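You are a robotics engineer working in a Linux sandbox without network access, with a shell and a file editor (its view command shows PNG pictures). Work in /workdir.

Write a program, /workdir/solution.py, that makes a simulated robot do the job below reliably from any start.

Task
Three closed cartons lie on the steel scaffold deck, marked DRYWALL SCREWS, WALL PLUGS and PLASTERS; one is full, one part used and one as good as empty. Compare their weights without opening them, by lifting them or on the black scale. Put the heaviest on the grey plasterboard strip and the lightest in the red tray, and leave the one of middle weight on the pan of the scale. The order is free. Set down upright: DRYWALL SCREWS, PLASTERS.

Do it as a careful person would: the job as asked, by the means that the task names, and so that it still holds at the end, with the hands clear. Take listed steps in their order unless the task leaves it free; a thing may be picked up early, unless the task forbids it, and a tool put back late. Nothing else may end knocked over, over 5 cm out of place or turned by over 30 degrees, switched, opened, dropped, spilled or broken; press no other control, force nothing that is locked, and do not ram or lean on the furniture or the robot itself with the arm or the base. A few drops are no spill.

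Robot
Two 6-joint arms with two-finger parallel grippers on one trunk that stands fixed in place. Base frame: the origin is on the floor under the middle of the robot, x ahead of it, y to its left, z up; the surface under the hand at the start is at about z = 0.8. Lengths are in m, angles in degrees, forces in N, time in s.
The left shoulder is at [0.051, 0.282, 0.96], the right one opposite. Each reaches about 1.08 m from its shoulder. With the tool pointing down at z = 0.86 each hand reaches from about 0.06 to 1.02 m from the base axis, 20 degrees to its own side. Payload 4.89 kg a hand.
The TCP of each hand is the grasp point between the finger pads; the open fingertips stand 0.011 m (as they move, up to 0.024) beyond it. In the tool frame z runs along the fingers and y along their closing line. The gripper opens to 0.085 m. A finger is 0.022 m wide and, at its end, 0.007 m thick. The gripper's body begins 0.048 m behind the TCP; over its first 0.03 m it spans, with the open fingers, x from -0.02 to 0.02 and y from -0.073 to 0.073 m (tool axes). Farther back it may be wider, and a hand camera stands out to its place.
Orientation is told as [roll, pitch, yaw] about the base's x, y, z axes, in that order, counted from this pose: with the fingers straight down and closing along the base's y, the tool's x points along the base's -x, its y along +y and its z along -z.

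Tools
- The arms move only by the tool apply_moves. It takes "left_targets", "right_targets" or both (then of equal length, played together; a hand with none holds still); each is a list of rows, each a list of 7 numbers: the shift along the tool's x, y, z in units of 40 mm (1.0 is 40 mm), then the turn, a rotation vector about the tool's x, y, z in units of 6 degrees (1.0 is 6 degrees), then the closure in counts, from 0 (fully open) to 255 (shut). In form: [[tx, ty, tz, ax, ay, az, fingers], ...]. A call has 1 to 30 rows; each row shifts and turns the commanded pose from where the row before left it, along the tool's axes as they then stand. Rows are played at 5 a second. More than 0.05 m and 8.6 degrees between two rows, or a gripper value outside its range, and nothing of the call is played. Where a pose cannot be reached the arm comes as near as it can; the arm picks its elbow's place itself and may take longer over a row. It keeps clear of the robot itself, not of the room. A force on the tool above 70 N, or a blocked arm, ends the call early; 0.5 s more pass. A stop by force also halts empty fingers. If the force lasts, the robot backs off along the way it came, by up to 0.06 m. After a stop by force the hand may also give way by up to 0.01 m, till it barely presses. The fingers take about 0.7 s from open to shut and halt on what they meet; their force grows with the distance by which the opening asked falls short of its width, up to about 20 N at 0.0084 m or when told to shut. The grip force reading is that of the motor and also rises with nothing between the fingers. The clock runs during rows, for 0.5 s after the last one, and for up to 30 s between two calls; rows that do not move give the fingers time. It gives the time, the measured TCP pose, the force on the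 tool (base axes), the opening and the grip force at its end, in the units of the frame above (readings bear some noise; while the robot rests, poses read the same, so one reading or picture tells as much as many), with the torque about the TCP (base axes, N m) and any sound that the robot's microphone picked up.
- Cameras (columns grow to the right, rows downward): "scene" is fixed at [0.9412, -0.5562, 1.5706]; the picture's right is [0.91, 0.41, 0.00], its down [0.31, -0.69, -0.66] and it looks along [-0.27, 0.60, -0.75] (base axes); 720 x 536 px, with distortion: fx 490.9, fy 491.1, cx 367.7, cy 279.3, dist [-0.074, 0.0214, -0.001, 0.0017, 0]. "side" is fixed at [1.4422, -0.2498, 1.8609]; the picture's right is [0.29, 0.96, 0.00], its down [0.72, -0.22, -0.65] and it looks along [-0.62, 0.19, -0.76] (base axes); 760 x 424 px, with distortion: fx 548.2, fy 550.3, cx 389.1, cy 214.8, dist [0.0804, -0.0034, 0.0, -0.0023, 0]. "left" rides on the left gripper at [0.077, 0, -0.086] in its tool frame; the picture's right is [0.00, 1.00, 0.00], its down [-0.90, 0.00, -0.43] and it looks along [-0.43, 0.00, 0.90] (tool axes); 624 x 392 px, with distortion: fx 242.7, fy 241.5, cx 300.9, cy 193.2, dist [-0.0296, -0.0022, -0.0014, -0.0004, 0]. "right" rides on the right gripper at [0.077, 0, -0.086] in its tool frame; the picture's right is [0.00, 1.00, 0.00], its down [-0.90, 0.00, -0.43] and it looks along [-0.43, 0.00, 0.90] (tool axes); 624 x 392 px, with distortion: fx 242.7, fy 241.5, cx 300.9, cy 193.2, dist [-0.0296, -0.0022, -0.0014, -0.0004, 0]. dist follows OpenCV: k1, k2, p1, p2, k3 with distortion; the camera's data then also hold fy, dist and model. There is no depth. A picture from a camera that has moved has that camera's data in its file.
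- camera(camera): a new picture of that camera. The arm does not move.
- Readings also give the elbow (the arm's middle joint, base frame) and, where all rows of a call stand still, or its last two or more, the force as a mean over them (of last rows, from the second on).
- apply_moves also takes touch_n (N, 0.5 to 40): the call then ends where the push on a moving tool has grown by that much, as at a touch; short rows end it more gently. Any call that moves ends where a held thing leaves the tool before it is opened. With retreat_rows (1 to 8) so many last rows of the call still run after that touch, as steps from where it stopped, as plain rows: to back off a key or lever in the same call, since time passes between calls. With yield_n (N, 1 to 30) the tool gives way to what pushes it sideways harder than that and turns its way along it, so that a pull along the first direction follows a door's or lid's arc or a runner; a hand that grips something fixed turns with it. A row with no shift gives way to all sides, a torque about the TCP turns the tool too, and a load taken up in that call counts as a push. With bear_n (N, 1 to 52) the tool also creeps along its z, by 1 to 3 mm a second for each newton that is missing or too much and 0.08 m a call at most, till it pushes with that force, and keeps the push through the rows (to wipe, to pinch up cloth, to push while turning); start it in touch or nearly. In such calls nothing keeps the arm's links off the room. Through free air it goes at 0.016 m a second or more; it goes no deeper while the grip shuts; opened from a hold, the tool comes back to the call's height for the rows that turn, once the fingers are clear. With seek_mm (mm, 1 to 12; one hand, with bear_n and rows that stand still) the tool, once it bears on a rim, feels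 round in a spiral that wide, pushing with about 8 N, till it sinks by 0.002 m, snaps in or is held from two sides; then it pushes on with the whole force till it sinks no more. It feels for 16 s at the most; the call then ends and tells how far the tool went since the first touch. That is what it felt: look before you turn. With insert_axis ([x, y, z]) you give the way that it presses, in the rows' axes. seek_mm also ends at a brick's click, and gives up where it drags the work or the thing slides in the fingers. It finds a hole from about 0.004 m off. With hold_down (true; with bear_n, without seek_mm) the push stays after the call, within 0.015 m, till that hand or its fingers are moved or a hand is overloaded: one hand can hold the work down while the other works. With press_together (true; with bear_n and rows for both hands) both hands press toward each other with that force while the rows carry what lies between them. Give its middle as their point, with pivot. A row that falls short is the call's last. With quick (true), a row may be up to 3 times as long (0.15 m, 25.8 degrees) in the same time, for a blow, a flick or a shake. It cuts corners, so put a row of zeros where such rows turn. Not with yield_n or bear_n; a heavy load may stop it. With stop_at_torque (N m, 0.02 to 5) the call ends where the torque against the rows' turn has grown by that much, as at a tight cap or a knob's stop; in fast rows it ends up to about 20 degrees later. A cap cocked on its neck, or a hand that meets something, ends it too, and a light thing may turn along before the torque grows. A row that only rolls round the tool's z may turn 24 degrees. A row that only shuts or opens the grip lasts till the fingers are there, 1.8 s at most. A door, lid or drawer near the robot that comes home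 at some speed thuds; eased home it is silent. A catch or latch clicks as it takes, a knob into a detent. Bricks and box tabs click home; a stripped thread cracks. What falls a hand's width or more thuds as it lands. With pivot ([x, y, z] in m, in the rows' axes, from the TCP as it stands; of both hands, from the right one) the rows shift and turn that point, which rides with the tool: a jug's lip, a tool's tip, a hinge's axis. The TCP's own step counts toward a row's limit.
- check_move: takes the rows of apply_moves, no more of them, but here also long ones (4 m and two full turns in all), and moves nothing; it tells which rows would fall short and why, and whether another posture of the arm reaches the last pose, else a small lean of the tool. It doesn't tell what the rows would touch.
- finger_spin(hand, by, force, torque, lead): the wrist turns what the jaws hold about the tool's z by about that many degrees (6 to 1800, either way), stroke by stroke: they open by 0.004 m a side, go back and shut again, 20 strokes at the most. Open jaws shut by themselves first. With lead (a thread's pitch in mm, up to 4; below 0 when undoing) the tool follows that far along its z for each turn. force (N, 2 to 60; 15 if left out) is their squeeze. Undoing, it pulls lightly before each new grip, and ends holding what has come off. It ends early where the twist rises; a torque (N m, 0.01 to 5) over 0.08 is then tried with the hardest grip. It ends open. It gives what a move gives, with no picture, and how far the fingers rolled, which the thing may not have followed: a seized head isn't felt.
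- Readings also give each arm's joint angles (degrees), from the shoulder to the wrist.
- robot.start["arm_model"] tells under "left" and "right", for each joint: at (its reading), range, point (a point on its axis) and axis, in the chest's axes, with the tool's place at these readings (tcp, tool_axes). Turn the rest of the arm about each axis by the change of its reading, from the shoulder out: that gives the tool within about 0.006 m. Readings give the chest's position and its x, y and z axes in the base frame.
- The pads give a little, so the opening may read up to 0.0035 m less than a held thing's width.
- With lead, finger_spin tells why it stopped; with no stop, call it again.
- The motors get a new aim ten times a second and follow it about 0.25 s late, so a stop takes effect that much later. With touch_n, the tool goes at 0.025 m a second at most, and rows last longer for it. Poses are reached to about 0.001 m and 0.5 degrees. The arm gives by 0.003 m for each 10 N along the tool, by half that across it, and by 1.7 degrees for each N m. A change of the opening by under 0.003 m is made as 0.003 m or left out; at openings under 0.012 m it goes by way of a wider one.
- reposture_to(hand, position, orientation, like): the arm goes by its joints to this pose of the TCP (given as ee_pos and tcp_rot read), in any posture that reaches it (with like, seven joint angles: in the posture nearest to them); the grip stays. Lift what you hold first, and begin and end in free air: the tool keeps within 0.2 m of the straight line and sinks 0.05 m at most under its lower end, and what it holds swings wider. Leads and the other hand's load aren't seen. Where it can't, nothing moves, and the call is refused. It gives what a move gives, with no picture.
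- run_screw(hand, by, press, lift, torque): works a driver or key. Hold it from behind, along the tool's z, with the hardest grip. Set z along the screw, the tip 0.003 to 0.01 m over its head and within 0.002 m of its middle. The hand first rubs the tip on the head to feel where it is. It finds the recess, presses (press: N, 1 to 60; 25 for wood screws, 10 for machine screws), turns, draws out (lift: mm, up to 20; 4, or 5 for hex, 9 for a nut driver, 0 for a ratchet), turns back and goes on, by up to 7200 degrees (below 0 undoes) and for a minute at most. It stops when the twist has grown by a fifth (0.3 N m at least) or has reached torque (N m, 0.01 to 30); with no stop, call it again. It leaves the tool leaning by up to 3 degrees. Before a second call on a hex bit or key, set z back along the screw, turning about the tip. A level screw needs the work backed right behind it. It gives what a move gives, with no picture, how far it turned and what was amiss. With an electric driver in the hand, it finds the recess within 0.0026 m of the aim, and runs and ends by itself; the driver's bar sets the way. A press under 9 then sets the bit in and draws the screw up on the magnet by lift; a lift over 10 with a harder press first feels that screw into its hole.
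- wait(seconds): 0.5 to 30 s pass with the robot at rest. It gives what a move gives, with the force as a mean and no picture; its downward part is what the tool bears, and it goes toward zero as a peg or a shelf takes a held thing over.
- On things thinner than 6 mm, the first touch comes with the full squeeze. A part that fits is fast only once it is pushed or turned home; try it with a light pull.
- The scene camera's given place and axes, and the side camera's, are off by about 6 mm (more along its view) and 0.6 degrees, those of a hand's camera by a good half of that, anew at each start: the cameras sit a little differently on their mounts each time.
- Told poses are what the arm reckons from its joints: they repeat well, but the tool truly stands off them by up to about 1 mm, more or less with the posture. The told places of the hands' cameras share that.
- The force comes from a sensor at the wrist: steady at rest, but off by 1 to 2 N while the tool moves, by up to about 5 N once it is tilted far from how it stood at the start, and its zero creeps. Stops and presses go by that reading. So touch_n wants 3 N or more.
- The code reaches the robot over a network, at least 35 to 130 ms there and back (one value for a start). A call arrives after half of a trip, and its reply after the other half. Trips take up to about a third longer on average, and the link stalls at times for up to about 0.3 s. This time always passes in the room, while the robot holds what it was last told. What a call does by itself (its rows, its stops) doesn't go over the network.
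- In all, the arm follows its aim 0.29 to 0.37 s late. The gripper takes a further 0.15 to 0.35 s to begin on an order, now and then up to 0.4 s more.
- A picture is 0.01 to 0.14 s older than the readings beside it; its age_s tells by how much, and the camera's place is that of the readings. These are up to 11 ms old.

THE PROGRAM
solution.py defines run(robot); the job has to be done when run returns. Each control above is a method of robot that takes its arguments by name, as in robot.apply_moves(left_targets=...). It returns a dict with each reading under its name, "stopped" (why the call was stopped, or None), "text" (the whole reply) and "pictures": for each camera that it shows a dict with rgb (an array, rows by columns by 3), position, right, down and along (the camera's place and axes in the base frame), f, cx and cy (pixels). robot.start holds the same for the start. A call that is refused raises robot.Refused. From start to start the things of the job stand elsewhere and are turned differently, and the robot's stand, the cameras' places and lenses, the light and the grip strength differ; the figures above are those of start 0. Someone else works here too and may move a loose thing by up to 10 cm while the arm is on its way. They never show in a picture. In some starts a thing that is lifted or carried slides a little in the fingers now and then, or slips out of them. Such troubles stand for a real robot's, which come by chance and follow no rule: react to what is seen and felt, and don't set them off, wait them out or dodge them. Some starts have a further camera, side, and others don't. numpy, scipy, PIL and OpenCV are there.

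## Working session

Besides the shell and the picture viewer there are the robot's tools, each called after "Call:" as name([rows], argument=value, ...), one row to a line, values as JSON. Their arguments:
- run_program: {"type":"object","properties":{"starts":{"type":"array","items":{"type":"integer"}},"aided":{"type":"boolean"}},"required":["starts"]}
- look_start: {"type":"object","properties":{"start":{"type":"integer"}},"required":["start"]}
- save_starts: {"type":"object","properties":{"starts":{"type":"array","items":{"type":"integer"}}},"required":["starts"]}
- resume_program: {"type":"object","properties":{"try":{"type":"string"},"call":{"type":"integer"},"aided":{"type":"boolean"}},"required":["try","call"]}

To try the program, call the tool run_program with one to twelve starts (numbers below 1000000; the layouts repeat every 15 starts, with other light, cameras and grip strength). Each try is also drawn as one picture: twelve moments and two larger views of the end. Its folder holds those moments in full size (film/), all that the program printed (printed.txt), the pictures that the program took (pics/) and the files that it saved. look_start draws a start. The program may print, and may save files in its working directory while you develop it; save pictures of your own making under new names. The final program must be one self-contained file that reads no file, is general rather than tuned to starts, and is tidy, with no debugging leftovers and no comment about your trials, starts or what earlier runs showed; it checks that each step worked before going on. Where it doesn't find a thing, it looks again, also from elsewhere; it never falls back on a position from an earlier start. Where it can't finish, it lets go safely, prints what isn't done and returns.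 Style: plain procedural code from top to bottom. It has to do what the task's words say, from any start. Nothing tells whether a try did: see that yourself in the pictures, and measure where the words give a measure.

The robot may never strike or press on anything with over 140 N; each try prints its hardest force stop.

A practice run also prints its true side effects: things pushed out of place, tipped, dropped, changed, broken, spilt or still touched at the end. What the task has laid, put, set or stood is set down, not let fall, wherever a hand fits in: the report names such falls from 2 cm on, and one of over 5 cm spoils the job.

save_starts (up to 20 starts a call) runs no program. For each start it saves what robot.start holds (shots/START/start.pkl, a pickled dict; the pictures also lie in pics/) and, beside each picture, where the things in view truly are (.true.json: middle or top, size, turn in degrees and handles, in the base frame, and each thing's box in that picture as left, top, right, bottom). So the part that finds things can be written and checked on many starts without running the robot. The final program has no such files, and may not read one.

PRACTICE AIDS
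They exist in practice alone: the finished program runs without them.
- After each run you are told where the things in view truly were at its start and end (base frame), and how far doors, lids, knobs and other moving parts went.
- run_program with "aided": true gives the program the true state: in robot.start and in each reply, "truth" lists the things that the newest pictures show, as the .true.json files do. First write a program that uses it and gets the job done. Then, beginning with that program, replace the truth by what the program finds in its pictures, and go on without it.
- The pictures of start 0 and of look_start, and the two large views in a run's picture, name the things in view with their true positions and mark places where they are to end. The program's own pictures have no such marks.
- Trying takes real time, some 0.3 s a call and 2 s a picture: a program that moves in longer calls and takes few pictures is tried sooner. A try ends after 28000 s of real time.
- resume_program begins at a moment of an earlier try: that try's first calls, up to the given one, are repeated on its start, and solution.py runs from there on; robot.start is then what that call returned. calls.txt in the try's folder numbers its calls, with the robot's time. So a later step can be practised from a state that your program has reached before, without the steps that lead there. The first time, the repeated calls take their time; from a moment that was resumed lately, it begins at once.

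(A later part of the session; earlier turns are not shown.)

```bash
cd /workdir; ls; ls dev; ls runs; sed -n 1,330p dev/main.py
```

```text
dev
pics
runs
shots
solution.py
start0
a.jpg
aided_v1.py
b.jpg
common.py
m0.jpg
m1.jpg
m2.jpg
main.py
mk.sh
o0.txt
o1.txt
per.py
t1.py
t2.py
t3.py
t4.py
t5.py
tr.sh
wrap.py
002_start0
003_start4
004_start1
004_start13
004_start4
004_start6
005_start20
005_start21
005_start22
005_start23
005_start24
005_start25
005_start26
005_start27
005_start28
005_start29
005_start30
005_start31
006_start32
006_start43
007_start34
007_start39
007_start42
007_start46
007_start47
007_start48
"""Weighs three cartons by lifting them, then sorts them onto the strip, the scale and the tray.

A pose is a 4 x 4 matrix in the base frame. A thing's frame lies at its middle, with x along its length and z up.
Things are found by matching drawn models of their print or outline to the camera pictures.
"""
from functools import lru_cache
from itertools import product
from types import SimpleNamespace

import cv2
import numpy as np
from scipy.spatial.transform import Rotation
from scipy.special import ndtr

SCREWS, PLUGS, PLASTERS = CARTONS = ('DRYWALL SCREWS', 'WALL PLUGS', 'PLASTERS')
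STRIP, SCALE, TRAY = PLACES = ('plasterboard strip', 'scale', 'red tray')  # from heaviest to lightest
SIZE = {SCREWS: np.array([0.13, 0.075, 0.08]), PLUGS: np.array([0.11, 0.075, 0.06]),
        PLASTERS: np.array([0.08, 0.04, 0.06]), STRIP: np.array([0.27, 0.075, 0.016]),
        SCALE: np.array([0.17, 0.22, 0.018]), TRAY: np.array([0.20, 0.15, 0.05])}
DECK = 0.80
CLUTTER_HEIGHT = 0.075  # of the tools that lie about
TRAY_WALL = 0.005
TOLERANCE = {STRIP: (0.055, 0.018), SCALE: (0.025, 0.025), TRAY: (0.05, 0.04)}  # of a carton's middle, along and across
PAN_OFFSET = 0.018  # from the scale's middle to the middle of its pan, away from the display
WORK_MIDDLE, WORK_RADIUS = np.array([0.72, 0.0, DECK]), 0.52

# Colours are (brightness, redness). A carton's print: its ink and the lengths of its three lines of text.
PAPER, BLACK, GREY, RED, BLUE = (1.0, 0.0), (0.15, 0.0), (0.55, 0.0), (0.45, 0.55), (0.45, -0.45)
PRINT = {SCREWS: (RED, 0.64, 1.68, 0.69), PLUGS: (BLUE, 0.64, 1.15, 0.53), PLASTERS: (BLUE, 0.58, 0.92, 0.55)}
# The printed faces (the top and both long sides), each as its rightward, upward and outward direction.
FACES = np.array([[(1, 0, 0), (0, 1, 0), (0, 0, 1)], [(1, 0, 0), (0, 0, 1), (0, -1, 0)],
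                  [(-1, 0, 0), (0, 0, 1), (0, 1, 0)]], float)

SIDE = {'left': 1, 'right': -1}
TOOL_DOWN = np.diag([-1.0, 1.0, -1.0])
FULL_OPENING = 0.085
SHOULDER, ARM_LENGTH = np.array([0.06, 0.42, 0.96]), 0.812  # of the left arm; the right one is its mirror image
GENTLE_SQUEEZE = 0.003  # by how much the jaws are first set narrower than a carton
FIRM_GRIP = 25  # N, for a carton with something in it
LEAST_ROOM = 0.004
PARKED = (0.56, 0.46, 1.06)
SURVEYS = (((0.78, 0.22, 1.12), (0.56, 0.22, 1.15)), ((0.66, 0.36, 1.15), (0.45, 0.15, 1.05)))
MOST_JOBS = 40


# ---------------------------------------------------------------- geometry

def pose_of(rotation=np.eye(3), position=np.zeros(3)):
    pose = np.zeros(np.broadcast_shapes(np.shape(rotation)[:-2], np.shape(position)[:-1]) + (4, 4))
    pose[..., :3, :3], pose[..., :3, 3], pose[..., 3, 3] = rotation, position, 1
    return pose


def turn(axis, degrees):
    return Rotation.from_rotvec(np.multiply.outer(degrees, np.eye(3)['xyz'.index(axis)]), degrees=True).as_matrix()


def shifted(pose, by):
    return pose_of(position=by) @ pose


def placed(pose, points):
    return points @ pose[..., :3, :3].swapaxes(-1, -2) + pose[..., None, :3, 3]


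def lattice(*axes):
    return np.stack(np.meshgrid(*axes, indexing='ij'), -1).reshape(-1, len(axes)).astype(float)


def corners(name):
    return lattice(*[(-0.5, 0.5)] * 3) * SIZE[name]


def half_height(name, pose):
    return np.abs(pose[..., 2, :3]) @ SIZE[name] / 2


def alike(a, b, distance, degrees):
    cosine = (np.sum(a[..., :3, :3] * b[..., :3, :3], axis=(-1, -2)) - 1) / 2
    return (np.linalg.norm(a[..., :3, 3] - b[..., :3, 3], axis=-1) < distance) & (cosine > np.cos(np.radians(degrees)))


def is_tipped(pose):
    return pose[2, 2] < 0.7


def laid_flat(pose):
    """The nearest pose with one face level, and the angle to it."""
    axis = np.abs(pose[2, :3]).argmax()
    back = Rotation.align_vectors([(0, 0, 1)], [pose[:3, axis] * np.sign(pose[2, axis])])[0]
    return pose_of(back.as_matrix() @ pose[:3, :3], pose[:3, 3]), np.degrees(back.magnitude())


def distance_to(name, pose, points):
    """Distance of points from a thing's surface, negative inside it."""
    def to_box(local, size):
        beyond = np.abs(local) - size / 2
        return np.linalg.norm(np.maximum(beyond, 0), axis=-1) + np.minimum(beyond.max(-1), 0)
    local = (points - pose[:3, 3]) @ pose[:3, :3]
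    if name != TRAY:
        return to_box(local, SIZE[name])
    hollow = SIZE[TRAY] + (-2 * TRAY_WALL, -2 * TRAY_WALL, 1)
    return np.maximum(to_box(local, SIZE[TRAY]), -to_box(local - (0, 0, 0.5 + TRAY_WALL), hollow))


def floor_of(place):
    return DECK + (TRAY_WALL if place == TRAY else SIZE[place][2])


def floor_under(things, point):
    for place in PLACES:
        if place in things:
            local = (point - things[place][:3, 3]) @ things[place][:3, :3]
            if np.all(np.abs(local[:2]) < SIZE[place][:2] / 2):
                return floor_of(place)
    return DECK


def finger_length(opening):
    """How far the fingertips stand beyond the TCP."""
    return 0.011 + 0.013 * np.sqrt(max(1 - (opening / FULL_OPENING) ** 2, 0))


# ---------------------------------------------------------------- pictures

def make_view(picture):
    """A camera's geometry with its white-balanced picture: brightness, redness, and 1 where nothing hides it."""
    rgb = picture['rgb'].astype(np.float32)
    grey = rgb.mean(2)
    rgb /= np.median(rgb[(grey >= np.median(grey)) & (grey <= np.percentile(grey, 90))], axis=0) + 1
    return SimpleNamespace(position=np.array(picture['position'], float), dist=list(picture.get('dist', [0] * 5)),
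                           axes=np.array([picture['right'], picture['down'], picture['along']]),
                           fx=picture['f'], fy=picture.get('fy', picture['f']), cx=picture['cx'], cy=picture['cy'],
                           image=np.dstack([rgb.mean(2), rgb[..., 0] - rgb[..., 1:].max(2), np.ones_like(grey)]),
                           blurs={}, trust=1.0)


def project(view, points):
    x, y, depth = np.moveaxis(((points - view.position) @ view.axes.T).astype(np.float32), -1, 0)
    x, y = x / np.maximum(depth, 1e-3), y / np.maximum(depth, 1e-3)
    k1, k2, p1, p2, k3 = map(float, view.dist)
    r2 = np.minimum(x * x + y * y, 3.5)
    gain = 1 + r2 * (k1 + r2 * (k2 + r2 * k3))
    u = view.cx + view.fx * (x * gain + 2 * p1 * x * y + p2 * (r2 + 2 * x * x))
    v = view.cy + view.fy * (y * gain + 2 * p2 * x * y + p1 * (r2 + 2 * y * y))
    return np.clip(np.stack([u, v], -1), -9999, 9999).astype(np.float32)


def sample(image, pixels):
    return cv2.remap(image, pixels, None, cv2.INTER_LINEAR)


def colours_at(view, points, blur):
    """What the camera sees at rows of points, smoothed over about `blur` metres."""
    pixels = blur * view.fx / np.linalg.norm(points[::5, ::5].mean((0, 1)) - view.position)
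    level = round(np.log2(max(pixels ** 2 - 0.6, 0.1)))
    if level not in view.blurs:
        view.blurs[level] = cv2.GaussianBlur(view.image, (0, 0), 2 ** (level / 2))
    return sample(view.blurs[level], project(view, points))


def hide(view, points):
    """Leaves out the part of the picture that the hull of these points covers."""
    points = points[(points - view.position) @ view.axes[2] > 0.01]
    if len(points) > 2:
        outline = cv2.convexHull(project(view, points).astype(np.int32))
        view.image[cv2.fillConvexPoly(np.zeros(view.image.shape[:2], np.uint8), outline, 1) > 0, 2] = 0
        view.blurs.clear()


def hide_gripper(view, tool, opening):
    half, tip = opening / 2, finger_length(opening)
    hide(view, placed(tool, lattice((-0.022, 0.022), (-0.045, 0.045), (-0.09, -0.05))))
    for s in (-1, 1):
        finger = lattice((-0.013, 0.013), (s * (half - 0.001), s * (half + 0.015)), (tip - 0.045, tip + 0.001))
        knuckle = lattice((-0.02, 0.02), (s * (half - 0.001), s * (half + 0.034)), (tip - 0.06, tip - 0.04))
        root = lattice((-0.02, 0.02), (s * 0.01, s * 0.075), (-0.08,))
        hide(view, placed(tool, finger))
        hide(view, placed(tool, np.vstack([knuckle, root])))


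def mount_error(shots):
    """How far a hand camera sits off its told place (tool axes), from the edges of the open finger pads."""
    view, tool = shots[0]
    image = cv2.GaussianBlur(np.mean([np.log(v.image[..., 0] + 0.05) for v, _ in shots], 0), (0, 0), 0.7)
    run = np.linspace(0.1, 0.9, 14)[:, None]
    edges = (((0.011, 0.011), (-0.011, 0.011), (0, 0, -1)), ((-0.011, 0.011), (-0.011, -0.026), (1, 0, 0)),
             ((0.011, 0.011), (0.011, -0.026), (-1, 0, 0)))
    points = np.vstack([np.insert(a + run * np.subtract(b, a), 1, s * 0.0427, axis=1)
                        for s in (-1, 1) for a, b, _ in edges])
    inward = np.repeat([way for _, _, way in edges] * 2, len(run), axis=0)
    on, inside, ahead = (project(view, placed(tool, points + 0.001 * way))
                         for way in (0, inward, np.cross(inward, (0, 1, 0))))
    across = (ahead - on)[:, ::-1] * np.float32([1, -1]) / np.linalg.norm(ahead - on, axis=1, keepdims=True)
    across *= np.sign(np.sum(across * (inside - on), 1, keepdims=True))
    best = np.zeros(3)
    for step, counts, width in ((0.001, (11, 11, 16), 2), (0.00025, (5, 5, 8), 1)):
        offsets = best + step * lattice(*(range(-n, n + 1) for n in counts))
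        pixels = project(view, placed(tool, points - offsets[:, None]))
        contrast = sample(image, pixels - width * across) - sample(image, pixels + width * across)
        best = offsets[np.clip(contrast, -0.6, 0.6).mean(1).argmax()]
    return best


# ---------------------------------------------------------------- models of the things

def drawn_face(axes, middle, size, blur, ground, patches):
    """Sample points of a flat face with their colours. A patch is (left, right, top, bottom, colour, cover)."""
    u, v = lattice(*((np.arange(n) + 0.5) / n for n in (size / blur / (1.5, 1.3)).astype(int))).T
    colours = np.tile(ground, (len(u), 1))
    sharp = size / blur
    for left, right, top, bottom, colour, cover in patches:
        share = ((ndtr((u - left) * sharp[0]) - ndtr((u - right) * sharp[0]))
                 * (ndtr((v - top) * sharp[1]) - ndtr((v - bottom) * sharp[1])))
        colours += cover * share[:, None] * (colour - colours)
    points = middle + np.outer(u - 0.5, axes[0]) * size[0] + np.outer(0.5 - v, axes[1]) * size[1]
    return SimpleNamespace(points=points, colours=colours.astype(np.float32), blur=blur, middle=middle, out=axes[2],
                           area=size.prod(), band=middle + 0.352 * size[1] * axes[1], walls=None)


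@lru_cache(None)
def faces_of(name, fineness):
    """A carton's printed faces, or a place's outline from above, blurred to a share of the thing's width."""
    if name in PLACES:
        size = SIZE[name][:2] + 0.05
        left, top = 0.025 / size
        patches = [(left, 1 - left, top, 1 - top, {STRIP: PAPER, SCALE: BLACK, TRAY: RED}[name], 1)]
        if name == SCALE:
            patches.append((0.36, 0.64, 0.765, 0.865, GREY, 1))
        face = drawn_face(FACES[0], SIZE[name] * (0, 0, 0.5), size, 0.1 / fineness, GREY, patches)
        if name == TRAY:
            nearest = (np.abs(face.points[:, :2]) - size / 2).argmax(1)
            face.walls = np.eye(3)[nearest] * np.sign(face.points)
            face.colours[:, 0] = 0
        return [face]
    ink, brand, title, note = PRINT[name]
    faces = []
    for axes in FACES:
        width, height, depth = np.abs(axes) @ SIZE[name]
        aspect = height / width
        fit = min(1, 0.86 / (title * aspect))
        half = fit * title * aspect / 2
        patches = [(0, 1, 0.033, 0.263, ink, 1), (0.08, 0.08 + brand * aspect, 0.08, 0.23, PAPER, 0.42),
                   (0.5 - half, 0.5 + half, 0.43 - 0.108 * fit, 0.43 + 0.108 * fit, BLACK, 0.66),
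                   (0.06, 0.06 + note * aspect, 0.578, 0.716, ink, 0.36),
                   (0.06, 0.59, 0.77, 0.95, BLACK, 0.1), (0.693, 0.935, 0.70, 0.89, BLACK, 0.42)]
        faces.append(drawn_face(axes, axes[2] * depth / 2, np.array([width, height]), SIZE[name][1] / fineness,
                                PAPER, patches))
    return faces


def pixel_area(view, face, pose):
    ray = view.position - placed(pose, face.middle[None])[..., 0, :]
    distance = np.linalg.norm(ray, axis=-1)
    facing = np.sum(ray * (pose[..., :3, :3] @ face.out), -1) / distance
    return np.where(facing > 0.25, facing * face.area * (view.fx / distance) ** 2, 0)


def colours_on(view, face, poses):
    """What the view shows at a face's points for each pose, and which of them are in view."""
    points = placed(poses, face.points)
    if face.walls is not None:  # the tray's outline is the foot of its near walls and the rim of its far ones
        outward = face.walls @ poses[:, :3, :3].swapaxes(1, 2)
        points[np.sum(outward * (view.position - points), -1) > 0, 2] = DECK
    seen = colours_at(view, points, face.blur)
    return seen[..., :2] * face.colours.any(0), (seen[..., 2:] > 0.9).astype(np.float32)


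def normalised(colours, shown):
    count = shown.sum(-2, keepdims=True) + 1e-6
    centred = (colours - (colours * shown).sum(-2, keepdims=True) / count) * shown
    return centred / np.sqrt((centred ** 2).sum((-1, -2), keepdims=True) + 2e-4 * count)


def correlation(view, face, poses):
    """For each pose, how like the face the picture is there, and the share of the face that is in view."""
    likeness, share = [], []
    for first in range(0, len(poses), 2000):
        seen, shown = colours_on(view, face, poses[first:first + 2000])
        likeness.append((normalised(seen, shown) * normalised(face.colours, shown)).sum((1, 2)))
        share.append(shown.mean((1, 2)))
    return np.concatenate(likeness), np.concatenate(share)


def refine(views, name, pose, free, levels):
    """Gauss-Newton fit of a thing's model to the views. `free` picks from three shifts and three turns."""
    steps = (np.eye(6) * np.repeat([1, 2 / SIZE[name][0]], 3))[list(free)]

    def stepped(by):
        return pose_of(Rotation.from_rotvec(by[..., 3:]).as_matrix() @ pose[:3, :3], pose[:3, 3] + by[..., :3])

    for fineness in levels:
        faces = faces_of(name, fineness)
        for _ in range(10):
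            probes = stepped(np.vstack([np.zeros(6), steps, -steps]) * 0.4 * faces[0].blur)
            errors = []
            for view, face in product(views, faces):
                area = pixel_area(view, face, pose)
                if area > 0:
                    seen, shown = colours_on(view, face, probes)
                    seen, drawn = normalised(seen, shown[0]), normalised(face.colours, shown[0])
                    weight = view.trust * np.sqrt(area * shown[0].mean()) * max((seen[0] * drawn).sum(), 0) ** 2
                    errors.append(weight * (seen - drawn).reshape(len(probes), -1))
            if not errors:
                break
            errors = np.hstack(errors)
            slopes = (errors[1:1 + len(steps)] - errors[1 + len(steps):]) / 0.8
            normal = slopes @ slopes.T
            normal += np.eye(len(steps)) * (1e-3 * np.trace(normal) / len(steps) + 1e-9)
            change = np.clip(-np.linalg.solve(normal, slopes @ errors[0]), -2, 2)
            pose = stepped(change @ steps * faces[0].blur)
            if np.abs(change).max() < 0.03:
                break
    return pose


# ---------------------------------------------------------------- finding the things

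def band_points(view, name, near, radius):
    """Points at a carton's height where the view shows a narrow band of its ink."""
    step = SIZE[name][1] / 12
    axis = np.arange(-radius, radius, step)
    grid = (lattice(axis, axis, [DECK + SIZE[name][2]]) + (*near[:2], 0)).reshape(len(axis), len(axis), 3)
    seen = colours_at(view, grid, step / 2)
    tint = (np.sign(PRINT[name][0][1]) * seen[..., 1] / (seen[..., 0] + 0.2) * (seen[..., 2] > 0.5)).astype(np.float32)
    ridge = cv2.morphologyEx(tint, cv2.MORPH_TOPHAT, np.ones((7, 7)))
    keep = (ridge > 0.12) & (tint > 0.12) & (ridge > 0.6 * cv2.dilate(ridge, np.ones((3, 3))))
    return grid[keep][np.argsort(-ridge[keep])[:400]]
```

```bash
cd /workdir; sed -n 330,660p dev/main.py
```

```text
def carton_guesses(view, name, near, radius, attitudes):
    """The few poses, with a printed band on such a point, that suit the view best."""
    rays = band_points(view, name, near, radius) - view.position
    scored = []
    for face in faces_of(name, 16):
        turned = pose_of(attitudes)[(attitudes @ face.out)[:, 2] > -0.5]
        bands = turned[:, :3, :3] @ face.band
        heights = DECK + half_height(name, turned) + bands[:, 2] - view.position[2]
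        middles = view.position + rays[:, None] * (heights / rays[:, 2:])[..., None] - bands
        poses = pose_of(turned[:, :3, :3], middles).reshape(-1, 4, 4)
        poses = poses[pixel_area(view, face, poses) > 250]
        if len(poses):
            likeness, share = correlation(view, face, poses)
            score = likeness * np.minimum(share / 0.7, 1)
            scored += [(score[k], poses[k]) for k in np.argsort(-score)[:150] if score[k] > 0.5]
    guesses = []
    for _, pose in sorted(scored, key=lambda item: -item[0]):
        if len(guesses) < 4 + len(attitudes) // 36 and not any(alike(pose, other, 0.02, 25) for other in guesses):
            guesses.append(pose)
    return guesses


def sighting(things, view, name, guess, may_lean):
    """Fits a carton to one view. Gives its pose and the strength of the evidence, or None."""
    pose = refine([view], name, guess, (0, 1, 2, 5), (16, 32))
    area = sum(pixel_area(view, face, pose) for face in faces_of(name, 32))
    if may_lean:
        pose = refine([view], name, pose, range(6), (16, 32))
    flat, lean = laid_flat(pose)
    if lean < 800 / np.sqrt(area + 1):
        pose, lean = refine([view], name, flat, (0, 1, 2, 5), (32, 64) if area > 4000 else (32,)), 0
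    evidence, best = 0, 0
    for face in faces_of(name, 32):
        likeness, share = (value[0] for value in correlation(view, face, pose[None]))
        pixels = share * pixel_area(view, face, pose)
        if share > 0.4 and pixels > 200:
            evidence += max(likeness - 0.5, 0) * np.sqrt(pixels)
            best = max(best, likeness)
    ray = pose[:3, 3] - view.position
    gap = pose[2, 3] - half_height(name, pose) - floor_under(things, pose[:3, 3])
    if lean == 0 and abs(gap) < 0.004 + 0.05 * np.linalg.norm(ray):
        pose = shifted(pose, -gap * ray / ray[2])
    elif not (may_lean and -0.03 < gap < 0.1):
        return None
    return SimpleNamespace(pose=pose, evidence=evidence, view=view) if best > 0.68 else None


def best_supported(sightings):
    """The sightings, one a view, of the pose with the most evidence; the most trusted of them first."""
    sightings = sorted(filter(None, sightings), key=lambda s: s.evidence * s.view.trust)
    groups = [list({id(s.view): s for s in sightings if alike(s.pose, lead.pose, 0.03, 30)}.values())
              for lead in sightings]
    group = max(groups, key=lambda members: sum(s.evidence for s in members), default=[])
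    return sorted(group, key=lambda s: -s.evidence * s.view.trust)


def place_scores(views, name, poses, fineness):
    face, total, weights = faces_of(name, fineness)[0], 0, 1
    for view in views:
        likeness, share = correlation(view, face, poses)
        total, weights = total + likeness * share * (share > 0.3), weights + share
    return total / weights


def find_place(views, name, near, radius):
    """The pose of the strip, scale or tray that suits all views best, and its score."""
    axis = np.arange(-radius, radius, 0.02)
    middles = lattice(axis[np.abs(axis) < 0.34], axis, [DECK + SIZE[name][2] / 2]) + (*near[:2], 0)
    poses = pose_of(turn('z', np.arange(0, 180, 15))[:, None], middles).reshape(-1, 4, 4)
    guesses = []
    for pose in poses[np.argsort(-place_scores(views, name, poses, 6))[:40]]:
        if len(guesses) < 3 and not any(alike(pose, other, 0.05, 40) for other in guesses):
            guesses.append(pose)
    if name == SCALE:
        guesses += [pose @ pose_of(turn('z', 180)) for pose in guesses]
    fitted = np.array([refine(views, name, pose, (0, 1, 5), (8, 16)) for pose in guesses])
    scores = place_scores(views, name, fitted, 16)
    return fitted[scores.argmax()], scores.max()


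UPRIGHT = turn('z', np.arange(0, 360, 10))
ANY_WAY_UP = np.concatenate([UPRIGHT @ turn(axis, angle) for axis, angle in
                             (('x', 0), ('x', 90), ('x', -90), ('x', 180), ('y', 90), ('y', -90))])


# ---------------------------------------------------------------- the arms

def tool_pose(position, angles=(0, 0, 0)):
    return pose_of(Rotation.from_euler('xyz', angles, degrees=True).as_matrix() @ TOOL_DOWN, position)


def angles_of(tool):
    return Rotation.from_matrix(tool[..., :3, :3] @ TOOL_DOWN).as_euler('xyz', degrees=True)


def tool_of(readings, hand):
    return tool_pose(readings[hand + '_ee_pos'], readings[hand + '_tcp_rot'])


def at_height(tool, height):
    return shifted(tool, np.multiply.outer(height - tool[..., 2, 3], (0, 0, 1)))


def path_between(start, end, shares):
    first, last = (np.r_[tool[:3, 3], angles_of(tool)] for tool in (start, end))
    path = first + np.outer(shares, last - first)
    return tool_pose(path[:, :3], path[:, 3:])


def wrist_joints(hand, tool):
    """The arm's joints from the hand up to the forearm, measured from the shoulder's axis."""
    wrist = tool[..., :3, 3] - 0.242 * tool[..., :3, 2] - SHOULDER * (1, SIDE[hand], 1)
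    swing = SIDE[hand] * np.arcsin(np.minimum(0.133 / np.hypot(wrist[..., 0], wrist[..., 1]), 1))
    heading = np.arctan2(wrist[..., 1], wrist[..., 0]) + swing
    across = np.stack([-np.sin(heading), np.cos(heading), 0 * heading], -1)
    ahead = np.cross(tool[..., :3, 2], across)
    bend = wrist - 0.1 * ahead / np.linalg.norm(ahead, axis=-1, keepdims=True)
    return wrist, bend, bend + SIDE[hand] * 0.133 * across


def within_reach(hand, tool):
    stretch = np.linalg.norm(wrist_joints(hand, tool)[2], axis=-1)
    return (stretch < ARM_LENGTH) & (np.abs(angles_of(tool)[..., 2]) < 120) & (tool[..., 2, 2] < -0.62)


def hide_arm(view, readings, hand):
    tool = tool_of(readings, hand)
    joints = [placed(tool, np.array([(0, 0, -0.04)]))[0],
              *(np.array(wrist_joints(hand, tool)) + SHOULDER * (1, SIDE[hand], 1)), readings[hand + '_elbow']]
    for ends in zip(joints, joints[1:]):
        hide(view, np.vstack([end + lattice(*[(-0.055, 0.055)] * 3) for end in ends]))


@lru_cache(None)
def gripper_shape(opening):
    """Points on the fingers, and on the rest of the hand with its camera, in the tool's frame."""
    tip = finger_length(max(opening - 0.016, 0))
    profile = ((0, 0), (0.008, 0), (0.014, 0.012), (0.014, 0.03), (0.014, 0.045), (0.032, 0.052))
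    fingers = [(x, s * (opening / 2 + out), tip - up)
               for x in np.linspace(-0.012, 0.012, 5) for s in (-1, 1) for out, up in profile]
    body = np.vstack([lattice((-0.02, 0.02), np.linspace(-0.07, 0.07, 7), (-0.048,)),
                      lattice((0.05, 0.075, 0.1), np.linspace(-0.045, 0.045, 4), (-0.07,)),
                      lattice((-0.045, 0.045), (-0.045, 0, 0.045), (-0.1, -0.15, -0.2))])
    return np.array(fingers), body


def carton_shape(name):
    """Points all over a carton's surface."""
    points = lattice(*[np.linspace(-0.5, 0.5, 5)] * 3)
    return points[np.abs(points).max(1) == 0.5] * SIZE[name]


def closure(opening):
    return int(np.clip(round(255 * (1 - opening / FULL_OPENING)), 0, 255))


def move(S, hand, target, step=0.04, touch=None):
    """Moves straight to a pose, at most `step` a row and easing in and out. True if nothing stopped it."""
    start = tool_of(S.now, hand)
    length = max(np.linalg.norm(target[:3, 3] - start[:3, 3]) / step,
                 np.abs(angles_of(target) - angles_of(start)).sum() / 7.5)
    count = int(length) + 3
    pace = np.minimum(np.minimum(np.arange(count) + 0.5, count - 0.5 - np.arange(count)) / 2, 1)
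    path = path_between(start, target, np.r_[0, np.cumsum(pace) / pace.sum(), 1])
    steps = np.linalg.inv(path[:-1]) @ path[1:]
    turns = Rotation.from_matrix(steps[:, :3, :3]).as_rotvec(degrees=True)
    rows = [[*row, closure(S.opening[hand])] for row in np.c_[steps[:, :3, 3] / 0.04, turns / 6].tolist()]
    for first in range(0, len(rows), 30):
        S.now = S.robot.apply_moves(**{hand + '_targets': rows[first:first + 30]}, **({'touch_n': touch} if touch else {}))
        if S.now['stopped']:
            return False
    return True


def move_up(S, hand, by, step=0.04, touch=None):
    return move(S, hand, shifted(tool_of(S.now, hand), (0, 0, by)), step, touch)


def set_jaws(S, hand, opening):
    S.opening[hand] = opening
    S.now = S.robot.apply_moves(**{hand + '_targets': [[0] * 6 + [closure(opening)]]})


def holding(S, hand):
    return S.now[hand + '_grasp_force'] > 2.5 and S.now[hand + '_width'] > S.opening[hand] + 0.0007


def load_on(S, hand):
    S.now = S.robot.wait(seconds=0.8)
    return -S.now[hand + '_mean force'][2]


def clear_height(S, skip=None, path=None):
    """A height above everything on the deck; of the cartons, those near the path count."""
    tops = [pose[2, 3] + half_height(name, pose) for name, pose in S.things.items() if name != skip
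            and (path is None or np.linalg.norm(path[:, :2, 3] - pose[:2, 3], axis=1).min() < 0.2)]
    return max(tops + [DECK + CLUTTER_HEIGHT]) + 0.015


def travel(S, hand, target):
    """Rises clear of everything and goes to the target, or to above it. True if nothing stopped it."""
    path = path_between(tool_of(S.now, hand), target, np.linspace(0, 1, 15))
    shape = np.vstack(gripper_shape(S.opening[hand]))
    name, step, margin = None, 0.045, 0.015
    if S.held:
        name, step, margin = S.held.name, 0.03, 0
        shape = np.vstack([shape, placed(np.linalg.inv(S.held.grasp), corners(name))])
    height = clear_height(S, name, path) + margin + np.max(path[:, 2, 3] - placed(path, shape)[..., 2].min(1))
    if path[0, 2, 3] < height - 0.005 and not move(S, hand, at_height(path[0], height), 0.025):
        return False
    return move(S, hand, at_height(target, max(height, target[2, 3])), step)


def go_to_station(S, hand, station):
    target = tool_pose(np.multiply(station, (1, SIDE[hand], 1)))
    if not alike(tool_of(S.now, hand), target, 0.01, 5):
        if not travel(S, hand, target):
            raise RuntimeError(f'the {hand} arm was stopped on its way')


# ---------------------------------------------------------------- looking

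def take_pictures(S, cameras):
    return [(camera, S.robot.camera(camera=camera)['pictures'][camera], S.now) for camera in cameras]


def views_of(S, pictures):
    """Views with the cameras' places corrected, and with the robot and its load left out."""
    views = []
    for camera, picture, readings in pictures:
        view = make_view(picture)
        view.camera = camera
        if camera in SIDE:
            view.position += tool_of(readings, camera)[:3, :3] @ S.mounts[camera]
            hide_gripper(view, tool_of(readings, camera), readings[camera + '_width'])
        else:
            view.position += S.mounts.get(camera, 0)
            view.trust = 0.3
            for hand in SIDE:
                hide_arm(view, readings, hand)
        if S.held:
            carton = tool_of(readings, S.held.hand) @ np.linalg.inv(S.held.grasp)
            hide(view, placed(carton, 1.15 * carton_shape(S.held.name)))
        views.append(view)
    return views


def find_carton(S, views, name, attitudes, near, radius, may_lean):
    others = {other: pose for other, pose in S.things.items() if other in CARTONS and other != name}
    known = [S.things[name]] if name in S.things else []
    seen = [sighting(S.things, view, name, guess, may_lean)
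            for view in views for guess in known + carton_guesses(view, name, near, radius, attitudes)]
    return best_supported(s for s in seen if s and all(distance_to(other, pose, s.pose[:3, 3]) > 0
                                                       for other, pose in others.items()))


def update_places(S, views, names):
    """Finds places that are not known yet and follows those that were moved. True if one has changed."""
    for view, name in product(views, CARTONS):
        if name in S.things and not (S.held and S.held.name == name):
            hide(view, placed(S.things[name], 1.1 * corners(name)))
    changed = False
    for name in names:
        known = S.things.get(name)
        if known is None:
            pose, score = find_place(views, name, WORK_MIDDLE, WORK_RADIUS)
            is_new = score > 0.4
        else:
            pose, score = find_place(views, name, known[:3, 3], 0.13)
            is_new = (score > max(place_scores(views, name, known[None], 16)[0] + 0.05, 0.25)
                      and not alike(pose, known, 0.012, 8))
        if is_new:
            S.things[name], changed = pose, True
    return changed


def survey(S):
    """Looks over the deck with all cameras, and from further places while something is missing."""
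    pictures = []
    for stations in SURVEYS:
        for station, hand in product(stations, sorted(SIDE, key=lambda h: h != S.last_hand)):
            S.opening[hand] = FULL_OPENING
            go_to_station(S, hand, station)
            pictures += take_pictures(S, [hand])
        pictures += take_pictures(S, S.fixed_cameras)
        for hand in set(SIDE) - set(S.mounts):
            own = [(hand, S.robot.start['pictures'][hand], S.robot.start)] + [p for p in pictures if p[0] == hand]
            S.mounts[hand] = mount_error([(make_view(picture), tool_of(readings, hand)) for _, picture, readings in own
                                          if readings[hand + '_width'] > FULL_OPENING - 0.001])
        views = views_of(S, pictures)
        earlier = {name: S.things.pop(name) for name in CARTONS if name in S.things}
        offsets = {camera: [] for camera in S.fixed_cameras if camera not in S.mounts}
        for name in CARTONS:
            if name in earlier:
                S.things[name] = earlier[name]
            steady = name not in S.unsettled and earlier.get(name, np.eye(4))[2, 2] > 0.99
            seen = find_carton(S, views, name, UPRIGHT, WORK_MIDDLE, WORK_RADIUS, False) if steady else []
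            if len(seen) < 2:
                seen = find_carton(S, views, name, ANY_WAY_UP, WORK_MIDDLE, WORK_RADIUS, True)
            S.things.pop(name, None)
            if len(seen) >= 2:
                S.things[name] = seen[0].pose
                for other in seen[1:]:
                    offsets.get(other.view.camera, []).append(seen[0].pose[:3, 3] - other.pose[:3, 3])
        S.mounts.update({camera: np.mean(found, 0) for camera, found in offsets.items() if found})
        update_places(S, views_of(S, pictures), PLACES)
        if len(S.things) == len(SIZE):
            break


def look_closely(S, hand, name):
    """Measures a carton and its neighbours with the hand's camera. True if the carton was seen."""
    views = views_of(S, take_pictures(S, [hand]))
    known = S.things[name]
    seen = find_carton(S, views, name, UPRIGHT @ laid_flat(known)[0][:3, :3], known[:3, 3], 0.16, name in S.unsettled)
    if seen:
        S.things[name] = seen[0].pose
    for other in CARTONS:
        if other != name and other in S.things:
            neighbour = sighting(S.things, views[0], other, S.things[other], other in S.unsettled)
            if neighbour and neighbour.evidence > 15 and alike(neighbour.pose, S.things[other], 0.02, 10):
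                S.things[other] = neighbour.pose
    return bool(seen)


# ---------------------------------------------------------------- planning

def room_around(S, name, points):
    """For each row of points, its least distance from all things but the named one."""
    return np.min([distance_to(other, pose, points).min(-1) for other, pose in S.things.items() if other != name], 0)
```

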